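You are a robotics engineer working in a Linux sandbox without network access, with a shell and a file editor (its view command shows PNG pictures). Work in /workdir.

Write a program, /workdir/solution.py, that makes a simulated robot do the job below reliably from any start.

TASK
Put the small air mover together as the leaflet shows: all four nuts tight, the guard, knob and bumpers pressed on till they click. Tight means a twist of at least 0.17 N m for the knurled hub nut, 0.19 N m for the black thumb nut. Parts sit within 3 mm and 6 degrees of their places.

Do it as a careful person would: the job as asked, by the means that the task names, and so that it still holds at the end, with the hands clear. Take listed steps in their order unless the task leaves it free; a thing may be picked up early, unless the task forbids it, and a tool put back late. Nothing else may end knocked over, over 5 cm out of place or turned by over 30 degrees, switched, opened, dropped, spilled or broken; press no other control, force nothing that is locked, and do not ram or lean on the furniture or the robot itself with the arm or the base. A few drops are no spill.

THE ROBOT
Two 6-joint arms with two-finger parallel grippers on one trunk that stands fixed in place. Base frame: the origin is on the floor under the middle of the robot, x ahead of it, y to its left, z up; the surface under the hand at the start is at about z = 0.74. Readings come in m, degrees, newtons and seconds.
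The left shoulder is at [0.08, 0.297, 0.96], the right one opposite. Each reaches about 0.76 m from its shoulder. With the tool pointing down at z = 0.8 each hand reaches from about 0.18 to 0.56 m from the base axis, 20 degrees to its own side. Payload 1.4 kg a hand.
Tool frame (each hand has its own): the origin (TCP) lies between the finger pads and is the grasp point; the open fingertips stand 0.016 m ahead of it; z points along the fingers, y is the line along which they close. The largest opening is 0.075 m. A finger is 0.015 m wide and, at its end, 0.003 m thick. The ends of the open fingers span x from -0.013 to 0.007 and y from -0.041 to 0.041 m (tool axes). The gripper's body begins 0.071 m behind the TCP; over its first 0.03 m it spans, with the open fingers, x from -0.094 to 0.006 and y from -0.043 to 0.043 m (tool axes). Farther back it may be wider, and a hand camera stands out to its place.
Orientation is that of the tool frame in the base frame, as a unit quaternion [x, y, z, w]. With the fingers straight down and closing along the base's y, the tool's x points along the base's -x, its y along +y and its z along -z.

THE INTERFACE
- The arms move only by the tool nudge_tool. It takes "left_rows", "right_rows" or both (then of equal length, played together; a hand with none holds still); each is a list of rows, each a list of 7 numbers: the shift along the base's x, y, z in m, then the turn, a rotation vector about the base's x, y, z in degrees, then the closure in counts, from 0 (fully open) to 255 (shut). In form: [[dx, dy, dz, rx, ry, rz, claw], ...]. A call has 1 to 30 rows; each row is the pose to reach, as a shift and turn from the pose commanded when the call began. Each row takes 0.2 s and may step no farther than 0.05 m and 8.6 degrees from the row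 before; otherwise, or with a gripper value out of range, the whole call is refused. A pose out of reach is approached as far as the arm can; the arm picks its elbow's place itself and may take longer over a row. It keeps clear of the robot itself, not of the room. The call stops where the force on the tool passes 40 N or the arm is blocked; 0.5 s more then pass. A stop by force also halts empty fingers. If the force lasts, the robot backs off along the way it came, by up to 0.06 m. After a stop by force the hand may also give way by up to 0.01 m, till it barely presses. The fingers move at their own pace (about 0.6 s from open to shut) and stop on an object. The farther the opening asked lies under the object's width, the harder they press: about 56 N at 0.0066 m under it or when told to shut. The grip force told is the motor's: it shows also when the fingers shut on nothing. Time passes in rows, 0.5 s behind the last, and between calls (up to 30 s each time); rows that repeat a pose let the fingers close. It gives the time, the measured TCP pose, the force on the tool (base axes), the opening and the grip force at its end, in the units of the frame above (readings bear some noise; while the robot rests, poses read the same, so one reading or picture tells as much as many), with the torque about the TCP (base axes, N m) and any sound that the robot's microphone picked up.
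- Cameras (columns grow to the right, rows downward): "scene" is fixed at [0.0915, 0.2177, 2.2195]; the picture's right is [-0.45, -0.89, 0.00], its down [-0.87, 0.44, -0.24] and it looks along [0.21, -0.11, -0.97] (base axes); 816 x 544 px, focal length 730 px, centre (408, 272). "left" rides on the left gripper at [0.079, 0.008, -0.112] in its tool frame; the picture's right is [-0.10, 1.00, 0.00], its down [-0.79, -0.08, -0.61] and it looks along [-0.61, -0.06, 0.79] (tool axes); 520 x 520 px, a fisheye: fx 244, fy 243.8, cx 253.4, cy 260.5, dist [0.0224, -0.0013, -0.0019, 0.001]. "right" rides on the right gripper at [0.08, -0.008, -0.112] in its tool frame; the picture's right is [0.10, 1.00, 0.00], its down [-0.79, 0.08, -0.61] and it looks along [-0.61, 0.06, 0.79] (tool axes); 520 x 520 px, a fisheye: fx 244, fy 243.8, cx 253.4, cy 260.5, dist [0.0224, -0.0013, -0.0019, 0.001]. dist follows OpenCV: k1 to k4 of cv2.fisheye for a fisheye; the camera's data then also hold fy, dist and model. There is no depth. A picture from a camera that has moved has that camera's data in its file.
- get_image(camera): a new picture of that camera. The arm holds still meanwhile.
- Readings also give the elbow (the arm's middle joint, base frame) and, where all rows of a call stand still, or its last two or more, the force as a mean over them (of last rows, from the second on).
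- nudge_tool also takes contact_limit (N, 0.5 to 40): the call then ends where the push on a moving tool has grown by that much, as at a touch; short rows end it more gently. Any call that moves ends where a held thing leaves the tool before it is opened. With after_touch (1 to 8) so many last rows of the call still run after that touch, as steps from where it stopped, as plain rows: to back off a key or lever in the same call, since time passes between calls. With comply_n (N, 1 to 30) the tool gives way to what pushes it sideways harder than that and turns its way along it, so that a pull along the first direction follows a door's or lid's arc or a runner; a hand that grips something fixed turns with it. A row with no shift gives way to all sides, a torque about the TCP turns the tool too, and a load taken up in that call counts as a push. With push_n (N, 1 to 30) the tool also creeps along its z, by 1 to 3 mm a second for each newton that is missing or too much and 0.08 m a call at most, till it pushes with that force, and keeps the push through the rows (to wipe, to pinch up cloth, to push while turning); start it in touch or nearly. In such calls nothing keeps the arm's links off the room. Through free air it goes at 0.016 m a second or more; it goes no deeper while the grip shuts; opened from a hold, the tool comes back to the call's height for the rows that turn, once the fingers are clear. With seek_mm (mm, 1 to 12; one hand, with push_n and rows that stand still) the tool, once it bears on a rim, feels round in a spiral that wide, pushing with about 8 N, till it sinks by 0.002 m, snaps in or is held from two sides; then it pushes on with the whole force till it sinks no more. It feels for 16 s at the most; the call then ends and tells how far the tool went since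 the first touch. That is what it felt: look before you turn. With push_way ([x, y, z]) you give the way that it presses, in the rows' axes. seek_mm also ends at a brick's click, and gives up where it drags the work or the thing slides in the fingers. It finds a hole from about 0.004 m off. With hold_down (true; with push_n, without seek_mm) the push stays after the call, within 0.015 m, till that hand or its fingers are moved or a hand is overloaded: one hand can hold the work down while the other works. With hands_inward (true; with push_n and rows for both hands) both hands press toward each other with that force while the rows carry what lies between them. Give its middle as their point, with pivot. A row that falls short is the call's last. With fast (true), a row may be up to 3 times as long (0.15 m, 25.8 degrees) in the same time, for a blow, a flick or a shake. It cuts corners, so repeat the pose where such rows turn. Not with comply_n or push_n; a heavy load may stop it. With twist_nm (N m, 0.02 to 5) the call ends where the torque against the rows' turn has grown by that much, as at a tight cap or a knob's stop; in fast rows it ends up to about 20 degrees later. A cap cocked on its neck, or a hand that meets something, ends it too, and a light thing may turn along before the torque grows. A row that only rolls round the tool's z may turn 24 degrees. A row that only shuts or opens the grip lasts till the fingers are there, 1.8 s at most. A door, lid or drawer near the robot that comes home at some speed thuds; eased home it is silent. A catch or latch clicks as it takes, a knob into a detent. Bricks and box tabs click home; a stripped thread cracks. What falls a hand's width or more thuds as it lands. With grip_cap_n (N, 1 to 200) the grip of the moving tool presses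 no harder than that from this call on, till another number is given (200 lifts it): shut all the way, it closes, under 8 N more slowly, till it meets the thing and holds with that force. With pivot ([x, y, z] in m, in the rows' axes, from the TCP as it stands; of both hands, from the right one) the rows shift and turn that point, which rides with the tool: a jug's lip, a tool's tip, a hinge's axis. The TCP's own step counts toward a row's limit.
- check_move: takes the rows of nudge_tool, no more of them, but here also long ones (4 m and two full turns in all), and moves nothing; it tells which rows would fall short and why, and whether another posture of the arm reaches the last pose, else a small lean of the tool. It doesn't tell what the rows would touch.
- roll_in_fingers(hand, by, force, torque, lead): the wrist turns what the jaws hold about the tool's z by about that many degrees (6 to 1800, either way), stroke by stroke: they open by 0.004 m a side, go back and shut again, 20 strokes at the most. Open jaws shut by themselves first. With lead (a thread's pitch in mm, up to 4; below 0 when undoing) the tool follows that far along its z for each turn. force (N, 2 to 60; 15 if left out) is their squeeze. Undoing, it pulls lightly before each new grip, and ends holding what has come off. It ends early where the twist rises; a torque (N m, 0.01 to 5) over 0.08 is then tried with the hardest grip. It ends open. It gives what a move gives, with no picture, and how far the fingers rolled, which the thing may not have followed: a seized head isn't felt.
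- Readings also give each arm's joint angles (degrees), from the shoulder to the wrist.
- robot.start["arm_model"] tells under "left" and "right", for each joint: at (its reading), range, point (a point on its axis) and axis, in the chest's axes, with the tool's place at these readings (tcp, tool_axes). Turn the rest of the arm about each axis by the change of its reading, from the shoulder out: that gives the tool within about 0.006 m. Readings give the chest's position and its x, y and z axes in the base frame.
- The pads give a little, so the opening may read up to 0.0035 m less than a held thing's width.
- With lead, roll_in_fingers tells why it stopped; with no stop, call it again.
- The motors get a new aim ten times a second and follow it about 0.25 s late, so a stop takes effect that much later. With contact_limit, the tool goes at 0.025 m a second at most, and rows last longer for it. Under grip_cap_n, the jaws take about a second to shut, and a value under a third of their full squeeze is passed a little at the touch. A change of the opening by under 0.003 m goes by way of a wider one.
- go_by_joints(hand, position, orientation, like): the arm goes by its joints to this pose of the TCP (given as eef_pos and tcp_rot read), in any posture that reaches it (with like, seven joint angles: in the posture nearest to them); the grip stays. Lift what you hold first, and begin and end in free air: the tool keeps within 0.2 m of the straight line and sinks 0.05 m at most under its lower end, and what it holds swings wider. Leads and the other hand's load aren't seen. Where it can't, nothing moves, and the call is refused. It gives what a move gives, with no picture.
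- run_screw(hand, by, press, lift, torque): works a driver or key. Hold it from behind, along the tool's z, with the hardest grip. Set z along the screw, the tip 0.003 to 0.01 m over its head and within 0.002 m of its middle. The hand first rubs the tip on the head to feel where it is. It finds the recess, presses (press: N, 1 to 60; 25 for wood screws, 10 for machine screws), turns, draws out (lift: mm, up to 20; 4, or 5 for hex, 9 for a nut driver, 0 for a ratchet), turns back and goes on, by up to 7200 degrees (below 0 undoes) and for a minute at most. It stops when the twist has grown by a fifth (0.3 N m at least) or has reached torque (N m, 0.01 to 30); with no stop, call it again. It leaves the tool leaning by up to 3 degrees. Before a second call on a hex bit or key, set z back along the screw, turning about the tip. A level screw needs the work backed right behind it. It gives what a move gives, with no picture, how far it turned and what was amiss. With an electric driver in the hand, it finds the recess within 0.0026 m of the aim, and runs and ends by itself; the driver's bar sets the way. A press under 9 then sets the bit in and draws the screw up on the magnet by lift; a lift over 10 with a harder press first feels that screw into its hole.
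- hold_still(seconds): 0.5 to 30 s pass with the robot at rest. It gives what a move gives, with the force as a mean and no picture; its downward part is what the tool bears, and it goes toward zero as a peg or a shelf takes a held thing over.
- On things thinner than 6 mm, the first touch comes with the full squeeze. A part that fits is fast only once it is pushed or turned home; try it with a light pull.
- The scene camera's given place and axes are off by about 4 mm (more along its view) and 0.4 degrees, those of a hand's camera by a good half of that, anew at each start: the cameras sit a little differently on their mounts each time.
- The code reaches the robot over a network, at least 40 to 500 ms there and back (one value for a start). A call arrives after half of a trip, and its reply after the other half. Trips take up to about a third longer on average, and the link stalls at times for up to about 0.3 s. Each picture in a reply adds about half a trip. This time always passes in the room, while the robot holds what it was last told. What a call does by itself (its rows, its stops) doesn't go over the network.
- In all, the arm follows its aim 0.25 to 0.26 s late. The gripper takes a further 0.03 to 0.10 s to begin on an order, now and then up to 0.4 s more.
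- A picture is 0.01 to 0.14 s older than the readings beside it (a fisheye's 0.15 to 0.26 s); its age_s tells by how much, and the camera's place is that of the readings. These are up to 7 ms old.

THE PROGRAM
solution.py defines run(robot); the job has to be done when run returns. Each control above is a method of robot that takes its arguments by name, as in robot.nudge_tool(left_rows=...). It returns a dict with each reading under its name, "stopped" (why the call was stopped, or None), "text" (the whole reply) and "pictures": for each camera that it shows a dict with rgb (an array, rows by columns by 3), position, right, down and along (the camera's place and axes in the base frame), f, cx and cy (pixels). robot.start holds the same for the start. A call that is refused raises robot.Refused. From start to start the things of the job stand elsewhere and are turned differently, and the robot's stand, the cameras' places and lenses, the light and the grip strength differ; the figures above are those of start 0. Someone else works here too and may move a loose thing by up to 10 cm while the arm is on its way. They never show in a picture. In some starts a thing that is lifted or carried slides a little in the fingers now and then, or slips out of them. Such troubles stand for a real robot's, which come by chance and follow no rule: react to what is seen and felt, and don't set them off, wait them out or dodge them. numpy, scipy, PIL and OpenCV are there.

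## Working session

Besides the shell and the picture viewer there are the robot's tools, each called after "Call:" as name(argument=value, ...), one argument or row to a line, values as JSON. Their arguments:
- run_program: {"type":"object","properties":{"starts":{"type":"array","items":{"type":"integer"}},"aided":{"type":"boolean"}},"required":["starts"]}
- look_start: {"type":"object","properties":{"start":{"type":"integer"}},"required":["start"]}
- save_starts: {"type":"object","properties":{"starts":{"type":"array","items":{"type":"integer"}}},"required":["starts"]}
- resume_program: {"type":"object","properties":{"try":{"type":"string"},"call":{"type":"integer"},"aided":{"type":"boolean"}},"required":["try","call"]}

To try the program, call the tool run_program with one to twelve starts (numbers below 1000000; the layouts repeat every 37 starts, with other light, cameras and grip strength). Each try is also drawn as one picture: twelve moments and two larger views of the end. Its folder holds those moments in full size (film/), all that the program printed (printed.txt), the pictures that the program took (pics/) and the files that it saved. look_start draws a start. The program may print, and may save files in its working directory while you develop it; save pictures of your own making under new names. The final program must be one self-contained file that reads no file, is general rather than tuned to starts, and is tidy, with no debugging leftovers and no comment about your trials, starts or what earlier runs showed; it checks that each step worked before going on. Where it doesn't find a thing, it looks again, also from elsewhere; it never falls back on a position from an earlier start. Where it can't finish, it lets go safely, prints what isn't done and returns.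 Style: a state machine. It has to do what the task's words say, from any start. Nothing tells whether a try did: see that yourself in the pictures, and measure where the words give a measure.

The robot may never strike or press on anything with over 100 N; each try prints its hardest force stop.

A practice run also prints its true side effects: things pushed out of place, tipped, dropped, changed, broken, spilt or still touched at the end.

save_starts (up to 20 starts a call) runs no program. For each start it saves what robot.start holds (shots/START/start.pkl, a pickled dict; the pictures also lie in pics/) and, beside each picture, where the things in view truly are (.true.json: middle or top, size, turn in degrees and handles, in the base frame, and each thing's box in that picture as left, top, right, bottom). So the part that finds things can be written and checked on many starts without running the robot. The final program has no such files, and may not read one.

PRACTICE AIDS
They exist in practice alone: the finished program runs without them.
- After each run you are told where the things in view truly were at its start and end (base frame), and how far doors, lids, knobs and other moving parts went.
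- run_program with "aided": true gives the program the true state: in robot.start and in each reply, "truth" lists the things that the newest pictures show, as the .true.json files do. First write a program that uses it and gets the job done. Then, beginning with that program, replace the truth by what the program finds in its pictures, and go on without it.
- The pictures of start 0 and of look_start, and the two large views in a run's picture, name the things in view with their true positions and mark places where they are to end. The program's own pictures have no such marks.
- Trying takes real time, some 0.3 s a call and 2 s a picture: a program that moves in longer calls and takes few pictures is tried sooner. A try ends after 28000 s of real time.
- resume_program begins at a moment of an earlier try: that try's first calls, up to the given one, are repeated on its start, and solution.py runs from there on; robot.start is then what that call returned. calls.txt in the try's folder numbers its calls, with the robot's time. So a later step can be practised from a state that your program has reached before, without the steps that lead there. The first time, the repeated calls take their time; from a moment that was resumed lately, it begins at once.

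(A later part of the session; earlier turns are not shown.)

Call:
run_program(
  starts=[32,33,34,35,36,150,151,155,158,162,172,174],
  aided=false,
)

```text
start 32: the program ran to its end; ended at 1288 s after 732 calls; force stops 0; side effects: none; picture: runs/026_start32/film.png
truly, at the start (base frame, m): lower fan shell middle [0.451, 0.027, 0.792], turned -90.0 degrees; rubber motor mount middle [0.356, 0.301, 0.747], turned -123.0 degrees; rubber motor mount middle [0.361, 0.254, 0.747], turned 156.0 degrees; rubber motor mount middle [0.719, 0.092, 0.747], turned 0.0 degrees; fan motor middle [0.401, -0.168, 0.771], turned -84.0 degrees; white impeller middle [0.637, -0.193, 0.754], turned 88.0 degrees; green capacitor middle [0.297, -0.105, 0.763], turned 4.0 degrees; snout grille middle [0.585, -0.335, 0.784], turned -90.0 degrees; upper fan shell middle [0.506, 0.342, 0.771], turned 3.0 degrees; knurled hub nut middle [0.285, 0.02, 0.747], turned -139.0 degrees; inlet guard middle [0.437, -0.368, 0.753], turned 64.0 degrees; yellow speed knob middle [0.459, 0.198, 0.749], turned 46.0 degrees; black thumb nut middle [0.301, 0.083, 0.748], turned -143.0 degrees; black thumb nut middle [0.301, 0.228, 0.748], turned -99.0 degrees; black thumb nut middle [0.317, 0.178, 0.748], turned 8.0 degrees; rubber bumper middle [0.382, 0.601, 0.749], turned 131.0 degrees
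truly, at the end (base frame, m): lower fan shell middle [0.389, 0.026, 0.792], turned -74.0 degrees; fan motor middle [0.415, 0.058, 0.792], turned -74.0 degrees; white impeller middle [0.405, 0.055, 0.803], turned 123.0 degrees; green capacitor middle [0.3, 0.0, 0.779], turned -51.0 degrees; snout grille middle [0.492, -0.051, 0.786], turned -73.0 degrees; upper fan shell middle [0.403, 0.031, 0.815], turned -74.0 degrees; knurled hub nut middle [0.405, 0.055, 0.819], turned 167.0 degrees; inlet guard middle [0.405, 0.055, 0.853], turned 119.0 degrees; yellow speed knob middle [0.314, -0.045, 0.783], turned -75.0 degrees; black thumb nut middle [0.304, 0.061, 0.839], turned -147.0 degrees; black thumb nut middle [0.462, 0.139, 0.839], turned -120.0 degrees; black thumb nut middle [0.425, -0.045, 0.839], turned -25.0 degrees; rubber bumper middle [0.364, -0.006, 0.841], turned -24.0 degrees; rubber bumper middle [0.478, 0.05, 0.841], turned 142.0 degrees; rubber bumper middle [0.372, 0.12, 0.841], turned -68.0 degrees
The air mover is assembled.

start 33: the program ran to its end; ended at 759 s after 485 calls; force stops 0; side effects: wa grille is still touched; picture: runs/026_start33/film.png
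truly, at the start (base frame, m): lower fan shell middle [0.576, -0.02, 0.792], turned -92.0 degrees; rubber motor mount middle [0.398, 0.338, 0.747], turned -88.0 degrees; rubber motor mount middle [0.515, 0.25, 0.747], turned -126.0 degrees; rubber motor mount middle [0.62, 0.132, 0.747], turned -97.0 degrees; fan motor middle [0.499, -0.215, 0.771], turned -69.0 degrees; white impeller middle [0.713, -0.253, 0.754], turned -101.0 degrees; green capacitor middle [0.527, -0.359, 0.763], turned 8.0 degrees; snout grille middle [0.685, -0.385, 0.784], turned -90.0 degrees; upper fan shell middle [0.676, 0.284, 0.771], turned -97.0 degrees; knurled hub nut middle [0.397, -0.153, 0.747], turned 126.0 degrees; inlet guard middle [0.602, -0.521, 0.753], turned 48.0 degrees; yellow speed knob middle [0.519, 0.359, 0.749], turned 41.0 degrees; black thumb nut middle [0.44, 0.298, 0.748], turned -1.0 degrees; black thumb nut middle [0.505, 0.494, 0.748], turned -39.0 degrees; black thumb nut middle [0.53, 0.183, 0.748], turned 11.0 degrees; rubber bumper middle [0.428, 0.05, 0.749], turned 21.0 degrees
truly, at the end (base frame, m): lower fan shell middle [0.488, -0.002, 0.792], turned -49.0 degrees; rubber motor mount middle [0.499, -0.011, 0.754], turned -143.0 degrees; fan motor middle [0.499, 0.038, 0.792], turned -49.0 degrees; white impeller middle [0.491, 0.031, 0.803], turned -29.0 degrees; green capacitor middle [0.418, -0.063, 0.779], turned 65.0 degrees; snout grille middle [0.584, -0.052, 0.864], turned -47.0 degrees; upper fan shell middle [0.676, 0.284, 0.771], turned -97.0 degrees; knurled hub nut middle [0.491, 0.031, 0.819], turned 139.0 degrees; inlet guard middle [0.602, -0.521, 0.753], turned 48.0 degrees; yellow speed knob middle [0.451, -0.099, 0.783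], turned -48.0 degrees; black thumb nut middle [0.44, 0.298, 0.748], turned -1.0 degrees; black thumb nut middle [0.505, 0.494, 0.748], turned -39.0 degrees; black thumb nut middle [0.53, 0.183, 0.748], turned 11.0 degrees; rubber bumper middle [0.488, 0.294, 0.749], turned 101.0 degrees; rubber bumper middle [0.438, 0.248, 0.749], turned -48.0 degrees; rubber bumper middle [0.451, 0.157, 0.749], turned -89.0 degrees
hub nut, insert: the part does not go home on its seat
grille, align: the part does not come in line with its seat
grille, carry: this hold serves neither at the seat nor on the table
grille, recover: this hold serves neither at the seat nor on the table
grille, carry: this hold serves neither at the seat nor on the table
grille, recover: this hold serves neither at the seat nor on the table
grille, carry: this hold serves neither at the seat nor on the table
grille, recover: this hold serves neither at the seat nor on the table
grille, carry: this hold serves neither at the seat nor on the table
grille, recover: this hold serves neither at the seat nor on the table
Not done: grille, upper, nut, nut, nut, bumper, bumper, bumper, guard

start 34: the program ran to its end; ended at 1505 s after 761 calls; force stops 0; side effects: none; picture: runs/026_start34/film.png
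truly, at the start (base frame, m): lower fan shell middle [0.548, -0.039, 0.792], turned -171.0 degrees; rubber motor mount middle [0.366, 0.135, 0.747], turned 165.0 degrees; rubber motor mount middle [0.46, 0.182, 0.747], turned -1.0 degrees; rubber motor mount middle [0.45, 0.313, 0.747], turned 114.0 degrees; fan motor middle [0.337, -0.296, 0.771], turned 27.0 degrees; white impeller middle [0.527, -0.284, 0.754], turned -103.0 degrees; green capacitor middle [0.326, -0.502, 0.763], turned -98.0 degrees; snout grille middle [0.585, -0.435, 0.784], turned -90.0 degrees; upper fan shell middle [0.646, 0.239, 0.771], turned 89.0 degrees; knurled hub nut middle [0.374, -0.069, 0.747], turned 82.0 degrees; inlet guard middle [0.458, -0.482, 0.753], turned -105.0 degrees; yellow speed knob middle [0.365, 0.035, 0.749], turned 81.0 degrees; black thumb nut middle [0.325, 0.377, 0.748], turned 11.0 degrees; black thumb nut middle [0.303, -0.155, 0.748], turned 138.0 degrees; black thumb nut middle [0.306, 0.005, 0.748], turned 149.0 degrees; rubber bumper middle [0.39, 0.087, 0.749], turned 163.0 degrees
truly, at the end (base frame, m): lower fan shell middle [0.399, -0.019, 0.792], turned -63.0 degrees; fan motor middle [0.402, 0.018, 0.792], turned 57.0 degrees; white impeller middle [0.41, 0.012, 0.803], turned -52.0 degrees; green capacitor middle [0.317, -0.061, 0.779], turned -37.0 degrees; snout grille middle [0.515, -0.076, 0.786], turned -63.0 degrees; upper fan shell middle [0.413, -0.012, 0.815], turned -63.0 degrees; knurled hub nut middle [0.411, 0.012, 0.819], turned 128.0 degrees; inlet guard middle [0.41, 0.012, 0.853], turned -32.0 degrees; yellow speed knob middle [0.338, -0.103, 0.783], turned -62.0 degrees; black thumb nut middle [0.448, -0.083, 0.839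], turned 126.0 degrees; black thumb nut middle [0.309, -0.001, 0.839], turned 36.0 degrees; rubber bumper middle [0.366, 0.07, 0.841], turned 150.0 degrees; rubber bumper middle [0.483, 0.021, 0.841], turned 51.0 degrees; rubber bumper middle [0.382, -0.056, 0.841], turned 79.0 degrees
The air mover is assembled.

start 35: the program ran to its end; ended at 1485 s after 747 calls; force stops 0; side effects: none; picture: runs/026_start35/film.png
truly, at the start (base frame, m): lower fan shell middle [0.404, -0.045, 0.792], turned -93.0 degrees; rubber motor mount middle [0.311, 0.375, 0.747], turned -32.0 degrees; rubber motor mount middle [0.222, 0.041, 0.747], turned 17.0 degrees; rubber motor mount middle [0.32, 0.332, 0.747], turned 178.0 degrees; fan motor middle [0.281, -0.273, 0.771], turned 152.0 degrees; white impeller middle [0.456, -0.266, 0.754], turned -9.0 degrees; green capacitor middle [0.268, -0.543, 0.763], turned 110.0 degrees; snout grille middle [0.535, -0.435, 0.784], turned -90.0 degrees; upper fan shell middle [0.52, 0.389, 0.771], turned 129.0 degrees; knurled hub nut middle [0.287, -0.413, 0.747], turned -15.0 degrees; inlet guard middle [0.389, -0.426, 0.753], turned -90.0 degrees; yellow speed knob middle [0.287, 0.225, 0.749], turned 26.0 degrees; black thumb nut middle [0.453, 0.193, 0.748], turned 137.0 degrees; black thumb nut middle [0.274, 0.119, 0.748], turned -36.0 degrees; black thumb nut middle [0.245, -0.088, 0.748], turned -130.0 degrees; rubber bumper middle [0.323, 0.143, 0.749], turned -33.0 degrees
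truly, at the end (base frame, m): lower fan shell middle [0.375, -0.01, 0.792], turned -35.0 degrees; white impeller middle [0.37, 0.023, 0.803], turned 0.0 degrees; green capacitor middle [0.321, -0.085, 0.779], turned -125.0 degrees; upper fan shell middle [0.384, 0.003, 0.815], turned -35.0 degrees; knurled hub nut middle [0.37, 0.023, 0.819], turned 27.0 degrees; inlet guard middle [0.389, -0.426, 0.753], turned -90.0 degrees; yellow speed knob middle [0.361, -0.113, 0.783], turned -35.0 degrees; black thumb nut middle [0.287, -0.036, 0.839], turned 81.0 degrees; black thumb nut middle [0.361, 0.124, 0.839], turned 151.0 degrees; black thumb nut middle [0.448, -0.043, 0.839], turned -100.0 degrees; rubber bumper middle [0.323, 0.143, 0.749], turned -33.0 degrees; rubber bumper middle [0.43, 0.065, 0.841], turned -80.0 degrees; rubber bumper middle [0.304, 0.053, 0.841], turned 45.0 degrees
bumper, reach: there is no free way for the hand
bumper, reach: there is no free way for the hand
bumper, reach: there is no free way for the hand
bumper, reach: there is no free way for the hand
bumper, reach: there is no free way for the hand
bumper, reach: there is no free way for the hand
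bumper, reach: there is no free way for the hand
bumper, reach: there is no free way for the hand
bumper, reach: there is no free way for the hand
Not done: bumper, guard

start 36: the program ran to its end; ended at 1254 s after 690 calls; force stops 0; side effects: none; picture: runs/026_start36/film.png
truly, at the start (base frame, m): lower fan shell middle [0.442, -0.043, 0.792], turned -89.0 degrees; rubber motor mount middle [0.258, 0.345, 0.747], turned -130.0 degrees; rubber motor mount middle [0.314, 0.313, 0.747], turned -20.0 degrees; rubber motor mount middle [0.349, 0.112, 0.747], turned -139.0 degrees; fan motor middle [0.349, -0.249, 0.771], turned 74.0 degrees; white impeller middle [0.598, -0.266, 0.754], turned -19.0 degrees; green capacitor middle [0.409, -0.535, 0.763], turned -12.0 degrees; snout grille middle [0.535, -0.385, 0.784], turned -90.0 degrees; upper fan shell middle [0.481, 0.265, 0.771], turned 175.0 degrees; knurled hub nut middle [0.236, -0.269, 0.747], turned 118.0 degrees; inlet guard middle [0.394, -0.399, 0.753], turned -39.0 degrees; yellow speed knob middle [0.282, 0.401, 0.749], turned -86.0 degrees; black thumb nut middle [0.265, 0.043, 0.748], turned -90.0 degrees; black thumb nut middle [0.4, 0.489, 0.748], turned -156.0 degrees; black thumb nut middle [0.285, 0.208, 0.748], turned 45.0 degrees; rubber bumper middle [0.371, 0.421, 0.749], turned -134.0 degrees
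truly, at the end (base frame, m): lower fan shell middle [0.392, -0.022, 0.792], turned -90.0 degrees; fan motor middle [0.41, -0.008, 0.792], turned 150.0 degrees; white impeller middle [0.415, 0.001, 0.803], turned 3.0 degrees; green capacitor middle [0.3, -0.022, 0.779], turned 23.0 degrees; snout grille middle [0.471, -0.125, 0.786], turned -89.0 degrees; upper fan shell middle [0.408, -0.021, 0.815], turned -90.0 degrees; knurled hub nut middle [0.416, 0.001, 0.819], turned 2.0 degrees; inlet guard middle [0.416, 0.002, 0.853], turned 22.0 degrees; yellow speed knob middle [0.301, -0.07, 0.783], turned -89.0 degrees; black thumb nut middle [0.408, -0.101, 0.839], turned -147.0 degrees; black thumb nut middle [0.32, 0.035, 0.839], turned 102.0 degrees; black thumb nut middle [0.494, 0.067, 0.839], turned 33.0 degrees; rubber bumper middle [0.403, 0.073, 0.841], turned 116.0 degrees; rubber bumper middle [0.361, -0.046, 0.841], turned 110.0 degrees; rubber bumper middle [0.485, -0.023, 0.841], turned -167.0 degrees
The air mover is assembled.

start 150: the program ran to its end; ended at 1781 s after 848 calls; force stops 0; side effects: none; picture: runs/026_start150/film.png
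truly, at the start (base frame, m): lower fan shell middle [0.574, -0.033, 0.792], turned 177.0 degrees; rubber motor mount middle [0.379, 0.4, 0.747], turned 134.0 degrees; rubber motor mount middle [0.481, 0.368, 0.747], turned 123.0 degrees; rubber motor mount middle [0.436, 0.113, 0.747], turned -180.0 degrees; fan motor middle [0.409, -0.299, 0.771], turned 176.0 degrees; white impeller middle [0.581, -0.266, 0.754], turned -17.0 degrees; green capacitor middle [0.567, -0.475, 0.763], turned 1.0 degrees; snout grille middle [0.635, -0.435, 0.784], turned -90.0 degrees; upper fan shell middle [0.582, 0.222, 0.771], turned -92.0 degrees; knurled hub nut middle [0.337, -0.09, 0.747], turned -179.0 degrees; inlet guard middle [0.467, -0.457, 0.753], turned -179.0 degrees; yellow speed knob middle [0.392, 0.205, 0.749], turned 92.0 degrees; black thumb nut middle [0.414, -0.087, 0.748], turned -70.0 degrees; black thumb nut middle [0.425, 0.282, 0.748], turned 129.0 degrees; black thumb nut middle [0.39, 0.045, 0.748], turned 64.0 degrees; rubber bumper middle [0.435, 0.409, 0.749], turned -52.0 degrees
truly, at the end (base frame, m): lower fan shell middle [0.426, -0.016, 0.792], turned -39.0 degrees; fan motor middle [0.427, 0.006, 0.792], turned -160.0 degrees; white impeller middle [0.424, 0.017, 0.803], turned -5.0 degrees; green capacitor middle [0.368, -0.088, 0.779], turned 78.0 degrees; snout grille middle [0.555, -0.02, 0.786], turned -39.0 degrees; upper fan shell middle [0.435, -0.004, 0.815], turned -39.0 degrees; knurled hub nut middle [0.423, 0.016, 0.819], turned 82.0 degrees; inlet guard middle [0.423, 0.017, 0.853], turned -115.0 degrees; yellow speed knob middle [0.405, -0.118, 0.783], turned -39.0 degrees; black thumb nut middle [0.497, -0.054, 0.839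], turned -26.0 degrees; black thumb nut middle [0.336, -0.037, 0.839], turned -26.0 degrees; rubber bumper middle [0.425, -0.056, 0.841], turned -146.0 degrees; rubber bumper middle [0.36, 0.052, 0.841], turned -114.0 degrees; rubber bumper middle [0.486, 0.055, 0.841], turned -50.0 degrees
mount, insert: the part does not go home on its seat
The air mover is assembled.

start 151: the program ran to its end; ended at 1675 s after 995 calls; force stops 0; side effects: none; picture: runs/026_start151/film.png
truly, at the start (base frame, m): lower fan shell middle [0.533, -0.123, 0.792], turned 88.0 degrees; rubber motor mount middle [0.54, 0.242, 0.747], turned 80.0 degrees; rubber motor mount middle [0.363, -0.094, 0.747], turned -58.0 degrees; rubber motor mount middle [0.301, -0.057, 0.747], turned -155.0 degrees; fan motor middle [0.325, -0.522, 0.771], turned -55.0 degrees; white impeller middle [0.431, -0.33, 0.754], turned 86.0 degrees; green capacitor middle [0.318, -0.391, 0.763], turned -68.0 degrees; snout grille middle [0.585, -0.485, 0.784], turned -90.0 degrees; upper fan shell middle [0.707, 0.205, 0.771], turned -3.0 degrees; knurled hub nut middle [0.318, -0.323, 0.747], turned -12.0 degrees; inlet guard middle [0.492, -0.568, 0.753], turned 81.0 degrees; yellow speed knob middle [0.372, -0.173, 0.749], turned -139.0 degrees; black thumb nut middle [0.446, 0.271, 0.748], turned 121.0 degrees; black thumb nut middle [0.351, 0.028, 0.748], turned -84.0 degrees; black thumb nut middle [0.479, 0.093, 0.748], turned 58.0 degrees; rubber bumper middle [0.36, 0.096, 0.749], turned -7.0 degrees
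truly, at the end (base frame, m): lower fan shell middle [0.399, -0.074, 0.792], turned -29.0 degrees; fan motor middle [0.395, -0.033, 0.792], turned -29.0 degrees; white impeller middle [0.39, -0.042, 0.803], turned 125.0 degrees; green capacitor middle [0.354, -0.155, 0.779], turned 9.0 degrees; upper fan shell middle [0.406, -0.062, 0.815], turned -29.0 degrees; knurled hub nut middle [0.39, -0.042, 0.819], turned 102.0 degrees; inlet guard middle [0.39, -0.043, 0.853], turned 148.0 degrees; yellow speed knob middle [0.396, -0.178, 0.783], turned -29.0 degrees; black thumb nut middle [0.314, -0.11, 0.839], turned -17.0 degrees; black thumb nut middle [0.37, 0.058, 0.839], turned -92.0 degrees; black thumb nut middle [0.475, -0.099, 0.839], turned 24.0 degrees; rubber bumper middle [0.445, 0.005, 0.841], turned -15.0 degrees; rubber bumper middle [0.321, -0.02, 0.841], turned -88.0 degrees; rubber bumper middle [0.405, -0.115, 0.841], turned 80.0 degrees
hub nut, insert: the part does not go home on its seat
grille, insert: the part does not go home on its seat
nut, insert: the part does not go home on its seat
The air mover is assembled.

start 155: the program ran to its end; ended at 1619 s after 773 calls; force stops 0; side effects: none; picture: runs/026_start155/film.png
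truly, at the start (base frame, m): lower fan shell middle [0.49, -0.087, 0.792], turned -94.0 degrees; rubber motor mount middle [0.327, 0.16, 0.747], turned 9.0 degrees; rubber motor mount middle [0.288, 0.238, 0.747], turned -62.0 degrees; rubber motor mount middle [0.509, 0.083, 0.747], turned 162.0 degrees; fan motor middle [0.404, -0.29, 0.771], turned 76.0 degrees; white impeller middle [0.576, -0.316, 0.754], turned 125.0 degrees; green capacitor middle [0.304, -0.468, 0.763], turned -86.0 degrees; snout grille middle [0.585, -0.435, 0.784], turned -90.0 degrees; upper fan shell middle [0.539, 0.358, 0.771], turned -73.0 degrees; knurled hub nut middle [0.301, -0.179, 0.747], turned 85.0 degrees; inlet guard middle [0.391, -0.437, 0.753], turned -89.0 degrees; yellow speed knob middle [0.439, 0.103, 0.749], turned -160.0 degrees; black thumb nut middle [0.304, 0.291, 0.748], turned -38.0 degrees; black thumb nut middle [0.586, 0.083, 0.748], turned 133.0 degrees; black thumb nut middle [0.485, 0.164, 0.748], turned 137.0 degrees; rubber bumper middle [0.372, 0.232, 0.749], turned -92.0 degrees
truly, at the end (base frame, m): lower fan shell middle [0.405, -0.04, 0.792], turned -78.0 degrees; fan motor middle [0.42, -0.023, 0.792], turned 162.0 degrees; white impeller middle [0.424, -0.014, 0.803], turned 165.0 degrees; green capacitor middle [0.315, -0.059, 0.779], turned -38.0 degrees; snout grille middle [0.503, -0.125, 0.786], turned -77.0 degrees; upper fan shell middle [0.419, -0.038, 0.815], turned -78.0 degrees; knurled hub nut middle [0.424, -0.013, 0.819], turned 68.0 degrees; inlet guard middle [0.423, -0.014, 0.853], turned -32.0 degrees; yellow speed knob middle [0.325, -0.106, 0.783], turned -78.0 degrees; black thumb nut middle [0.323, 0.001, 0.839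], turned -112.0 degrees; black thumb nut middle [0.437, -0.114, 0.839], turned 82.0 degrees; rubber bumper middle [0.396, 0.054, 0.841], turned -140.0 degrees; rubber bumper middle [0.379, -0.071, 0.841], turned -169.0 degrees; rubber bumper middle [0.496, -0.024, 0.841], turned 135.0 degrees
bumper, search: the right arm was stopped on its way
The air mover is assembled.

start 158: the program ran to its end; ended at 1574 s after 966 calls; force stops 0; side effects: none; picture: runs/026_start158/film.png
truly, at the start (base frame, m): lower fan shell middle [0.645, -0.118, 0.792], turned 178.0 degrees; rubber motor mount middle [0.461, 0.35, 0.747], turned -100.0 degrees; rubber motor mount middle [0.655, 0.366, 0.747], turned 138.0 degrees; rubber motor mount middle [0.44, 0.061, 0.747], turned 72.0 degrees; fan motor middle [0.487, -0.318, 0.771], turned 86.0 degrees; white impeller middle [0.631, -0.351, 0.754], turned -179.0 degrees; green capacitor middle [0.519, -0.424, 0.763], turned -64.0 degrees; snout grille middle [0.685, -0.435, 0.784], turned -90.0 degrees; upper fan shell middle [0.673, 0.21, 0.771], turned -173.0 degrees; knurled hub nut middle [0.48, -0.103, 0.747], turned 96.0 degrees; inlet guard middle [0.476, -0.563, 0.753], turned -80.0 degrees; yellow speed knob middle [0.582, 0.052, 0.749], turned -175.0 degrees; black thumb nut middle [0.467, 0.267, 0.748], turned -176.0 degrees; black thumb nut middle [0.397, -0.1, 0.748], turned -125.0 degrees; black thumb nut middle [0.441, 0.447, 0.748], turned -133.0 degrees; rubber bumper middle [0.502, 0.446, 0.749], turned 50.0 degrees
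truly, at the end (base frame, m): lower fan shell middle [0.484, -0.099, 0.792], turned -169.0 degrees; white impeller middle [0.51, -0.118, 0.803], turned -173.0 degrees; green capacitor middle [0.467, -0.009, 0.779], turned 27.0 degrees; snout grille middle [0.398, -0.196, 0.786], turned 12.0 degrees; upper fan shell middle [0.486, -0.114, 0.815], turned -169.0 degrees; knurled hub nut middle [0.51, -0.119, 0.819], turned 133.0 degrees; inlet guard middle [0.51, -0.118, 0.853], turned -27.0 degrees; yellow speed knob middle [0.419, -0.018, 0.783], turned -169.0 degrees; black thumb nut middle [0.59, -0.182, 0.839], turned 91.0 degrees; black thumb nut middle [0.409, -0.13, 0.839], turned -150.0 degrees; black thumb nut middle [0.526, -0.018, 0.839], turned 142.0 degrees; rubber bumper middle [0.453, -0.073, 0.841], turned -14.0 degrees; rubber bumper middle [0.578, -0.092, 0.841], turned -39.0 degrees; rubber bumper middle [0.499, -0.19, 0.841], turned -148.0 degrees
hub nut, insert: the part does not go home on its seat
The air mover is assembled.

start 162: the program ran to its end; ended at 1785 s after 966 calls; force stops 0; side effects: none; picture: runs/026_start162/film.png
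truly, at the start (base frame, m): lower fan shell middle [0.442, -0.11, 0.792], turned -90.0 degrees; rubber motor mount middle [0.435, 0.14, 0.747], turned 144.0 degrees; rubber motor mount middle [0.676, -0.042, 0.747], turned 154.0 degrees; rubber motor mount middle [0.3, 0.385, 0.747], turned -143.0 degrees; fan motor middle [0.371, -0.315, 0.771], turned 118.0 degrees; white impeller middle [0.651, -0.306, 0.754], turned -174.0 degrees; green capacitor middle [0.324, -0.408, 0.763], turned 155.0 degrees; snout grille middle [0.585, -0.485, 0.784], turned -90.0 degrees; upper fan shell middle [0.677, 0.263, 0.771], turned -163.0 degrees; knurled hub nut middle [0.461, -0.263, 0.747], turned -164.0 degrees; inlet guard middle [0.468, -0.571, 0.753], turned -170.0 degrees; yellow speed knob middle [0.338, 0.202, 0.749], turned 106.0 degrees; black thumb nut middle [0.295, -0.202, 0.748], turned 175.0 degrees; black thumb nut middle [0.616, -0.105, 0.748], turned -103.0 degrees; black thumb nut middle [0.351, 0.064, 0.748], turned 86.0 degrees; rubber bumper middle [0.317, 0.292, 0.749], turned -117.0 degrees
truly, at the end (base frame, m): lower fan shell middle [0.381, -0.044, 0.792], turned -73.0 degrees; fan motor middle [0.394, -0.025, 0.792], turned 167.0 degrees; white impeller middle [0.397, -0.015, 0.803], turned -137.0 degrees; green capacitor middle [0.293, -0.071, 0.779], turned -153.0 degrees; snout grille middle [0.486, -0.119, 0.786], turned -72.0 degrees; upper fan shell middle [0.396, -0.039, 0.815], turned -72.0 degrees; knurled hub nut middle [0.397, -0.015, 0.819], turned -150.0 degrees; inlet guard middle [0.398, -0.015, 0.853], turned -92.0 degrees; yellow speed knob middle [0.307, -0.116, 0.783], turned -74.0 degrees; black thumb nut middle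 [0.419, -0.115, 0.839], turned -105.0 degrees; black thumb nut middle [0.295, -0.01, 0.839], turned -121.0 degrees; rubber bumper middle [0.364, 0.049, 0.841], turned -170.0 degrees; rubber bumper middle [0.358, -0.077, 0.841], turned -6.0 degrees; rubber bumper middle [0.47, -0.018, 0.841], turned 3.0 degrees
nut, insert: the part does not go home on its seat
nut, insert: the part does not go home on its seat
bumper, carry: the left arm was stopped on its way
bumper, grasp: the part is not between the fingers
The air mover is assembled.

start 172: the program ran to its end; ended at 1590 s after 865 calls; force stops 0; side effects: none; picture: runs/026_start172/film.png
truly, at the start (base frame, m): lower fan shell middle [0.558, -0.07, 0.792], turned -88.0 degrees; rubber motor mount middle [0.412, 0.298, 0.747], turned 111.0 degrees; rubber motor mount middle [0.409, -0.041, 0.747], turned 130.0 degrees; rubber motor mount middle [0.61, 0.412, 0.747], turned 162.0 degrees; fan motor middle [0.499, -0.305, 0.771], turned 162.0 degrees; white impeller middle [0.665, -0.283, 0.754], turned -2.0 degrees; green capacitor middle [0.469, -0.218, 0.763], turned 167.0 degrees; snout grille middle [0.685, -0.435, 0.784], turned -90.0 degrees; upper fan shell middle [0.639, 0.228, 0.771], turned -92.0 degrees; knurled hub nut middle [0.763, -0.384, 0.747], turned -13.0 degrees; inlet guard middle [0.544, -0.451, 0.753], turned 173.0 degrees; yellow speed knob middle [0.467, 0.224, 0.749], turned -85.0 degrees; black thumb nut middle [0.535, 0.48, 0.748], turned 4.0 degrees; black thumb nut middle [0.492, 0.08, 0.748], turned 51.0 degrees; black thumb nut middle [0.403, 0.15, 0.748], turned 0.0 degrees; rubber bumper middle [0.441, 0.082, 0.749], turned 8.0 degrees
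truly, at the end (base frame, m): lower fan shell middle [0.492, -0.073, 0.792], turned -27.0 degrees; fan motor middle [0.489, -0.05, 0.792], turned -146.0 degrees; white impeller middle [0.483, -0.041, 0.803], turned 28.0 degrees; green capacitor middle [0.45, -0.155, 0.779], turned -155.0 degrees; upper fan shell middle [0.499, -0.06, 0.815], turned -27.0 degrees; knurled hub nut middle [0.483, -0.041, 0.819], turned -26.0 degrees; inlet guard middle [0.483, -0.041, 0.853], turned -139.0 degrees; yellow speed knob middle [0.493, -0.176, 0.783], turned -27.0 degrees; black thumb nut middle [0.409, -0.111, 0.839], turned -161.0 degrees; black thumb nut middle [0.57, -0.095, 0.839], turned 102.0 degrees; rubber bumper middle [0.413, -0.02, 0.841], turned 42.0 degrees; rubber bumper middle [0.536, 0.008, 0.841], turned -90.0 degrees; rubber bumper middle [0.499, -0.113, 0.841], turned -124.0 degrees
mount, insert: the part does not go home on its seat
The air mover is assembled.

start 174: the program ran to its end; ended at 1706 s after 855 calls; force stops 0; side effects: none; picture: runs/026_start174/film.png
truly, at the start (base frame, m): lower fan shell middle [0.583, -0.147, 0.792], turned 10.0 degrees; rubber motor mount middle [0.512, 0.101, 0.747], turned 7.0 degrees; rubber motor mount middle [0.492, 0.175, 0.747], turned 63.0 degrees; rubber motor mount middle [0.578, 0.045, 0.747], turned -12.0 degrees; fan motor middle [0.47, -0.366, 0.771], turned -75.0 degrees; white impeller middle [0.638, -0.425, 0.754], turned -62.0 degrees; green capacitor middle [0.407, -0.479, 0.763], turned -17.0 degrees; snout grille middle [0.685, -0.535, 0.784], turned -90.0 degrees; upper fan shell middle [0.759, 0.192, 0.771], turned 103.0 degrees; knurled hub nut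 middle [0.416, -0.636, 0.747], turned 127.0 degrees; inlet guard middle [0.604, -0.659, 0.753], turned 124.0 degrees; yellow speed knob middle [0.42, 0.213, 0.749], turned 138.0 degrees; black thumb nut middle [0.434, 0.06, 0.748], turned -17.0 degrees; black thumb nut middle [0.398, -0.043, 0.748], turned -125.0 degrees; black thumb nut middle [0.42, -0.157, 0.748], turned -157.0 degrees; rubber bumper middle [0.463, 0.304, 0.749], turned -111.0 degrees
truly, at the end (base frame, m): lower fan shell middle [0.468, -0.127, 0.792], turned -36.0 degrees; white impeller middle [0.464, -0.095, 0.803], turned -31.0 degrees; green capacitor middle [0.414, -0.201, 0.779], turned 62.0 degrees; upper fan shell middle [0.477, -0.116, 0.815], turned -36.0 degrees; inlet guard middle [0.464, -0.095, 0.853], turned 177.0 degrees; yellow speed knob middle [0.452, -0.23, 0.783], turned -36.0 degrees; black thumb nut middle [0.457, 0.007, 0.839], turned -19.0 degrees; black thumb nut middle [0.379, -0.152, 0.839], turned -97.0 degrees; black thumb nut middle [0.541, -0.162, 0.839], turned 132.0 degrees; rubber bumper middle [0.469, -0.168, 0.841], turned -62.0 degrees; rubber bumper middle [0.399, -0.063, 0.841], turned -107.0 degrees; rubber bumper middle [0.525, -0.055, 0.841], turned -113.0 degrees
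mount, insert: the part does not go home on its seat
The air mover is assembled.
```

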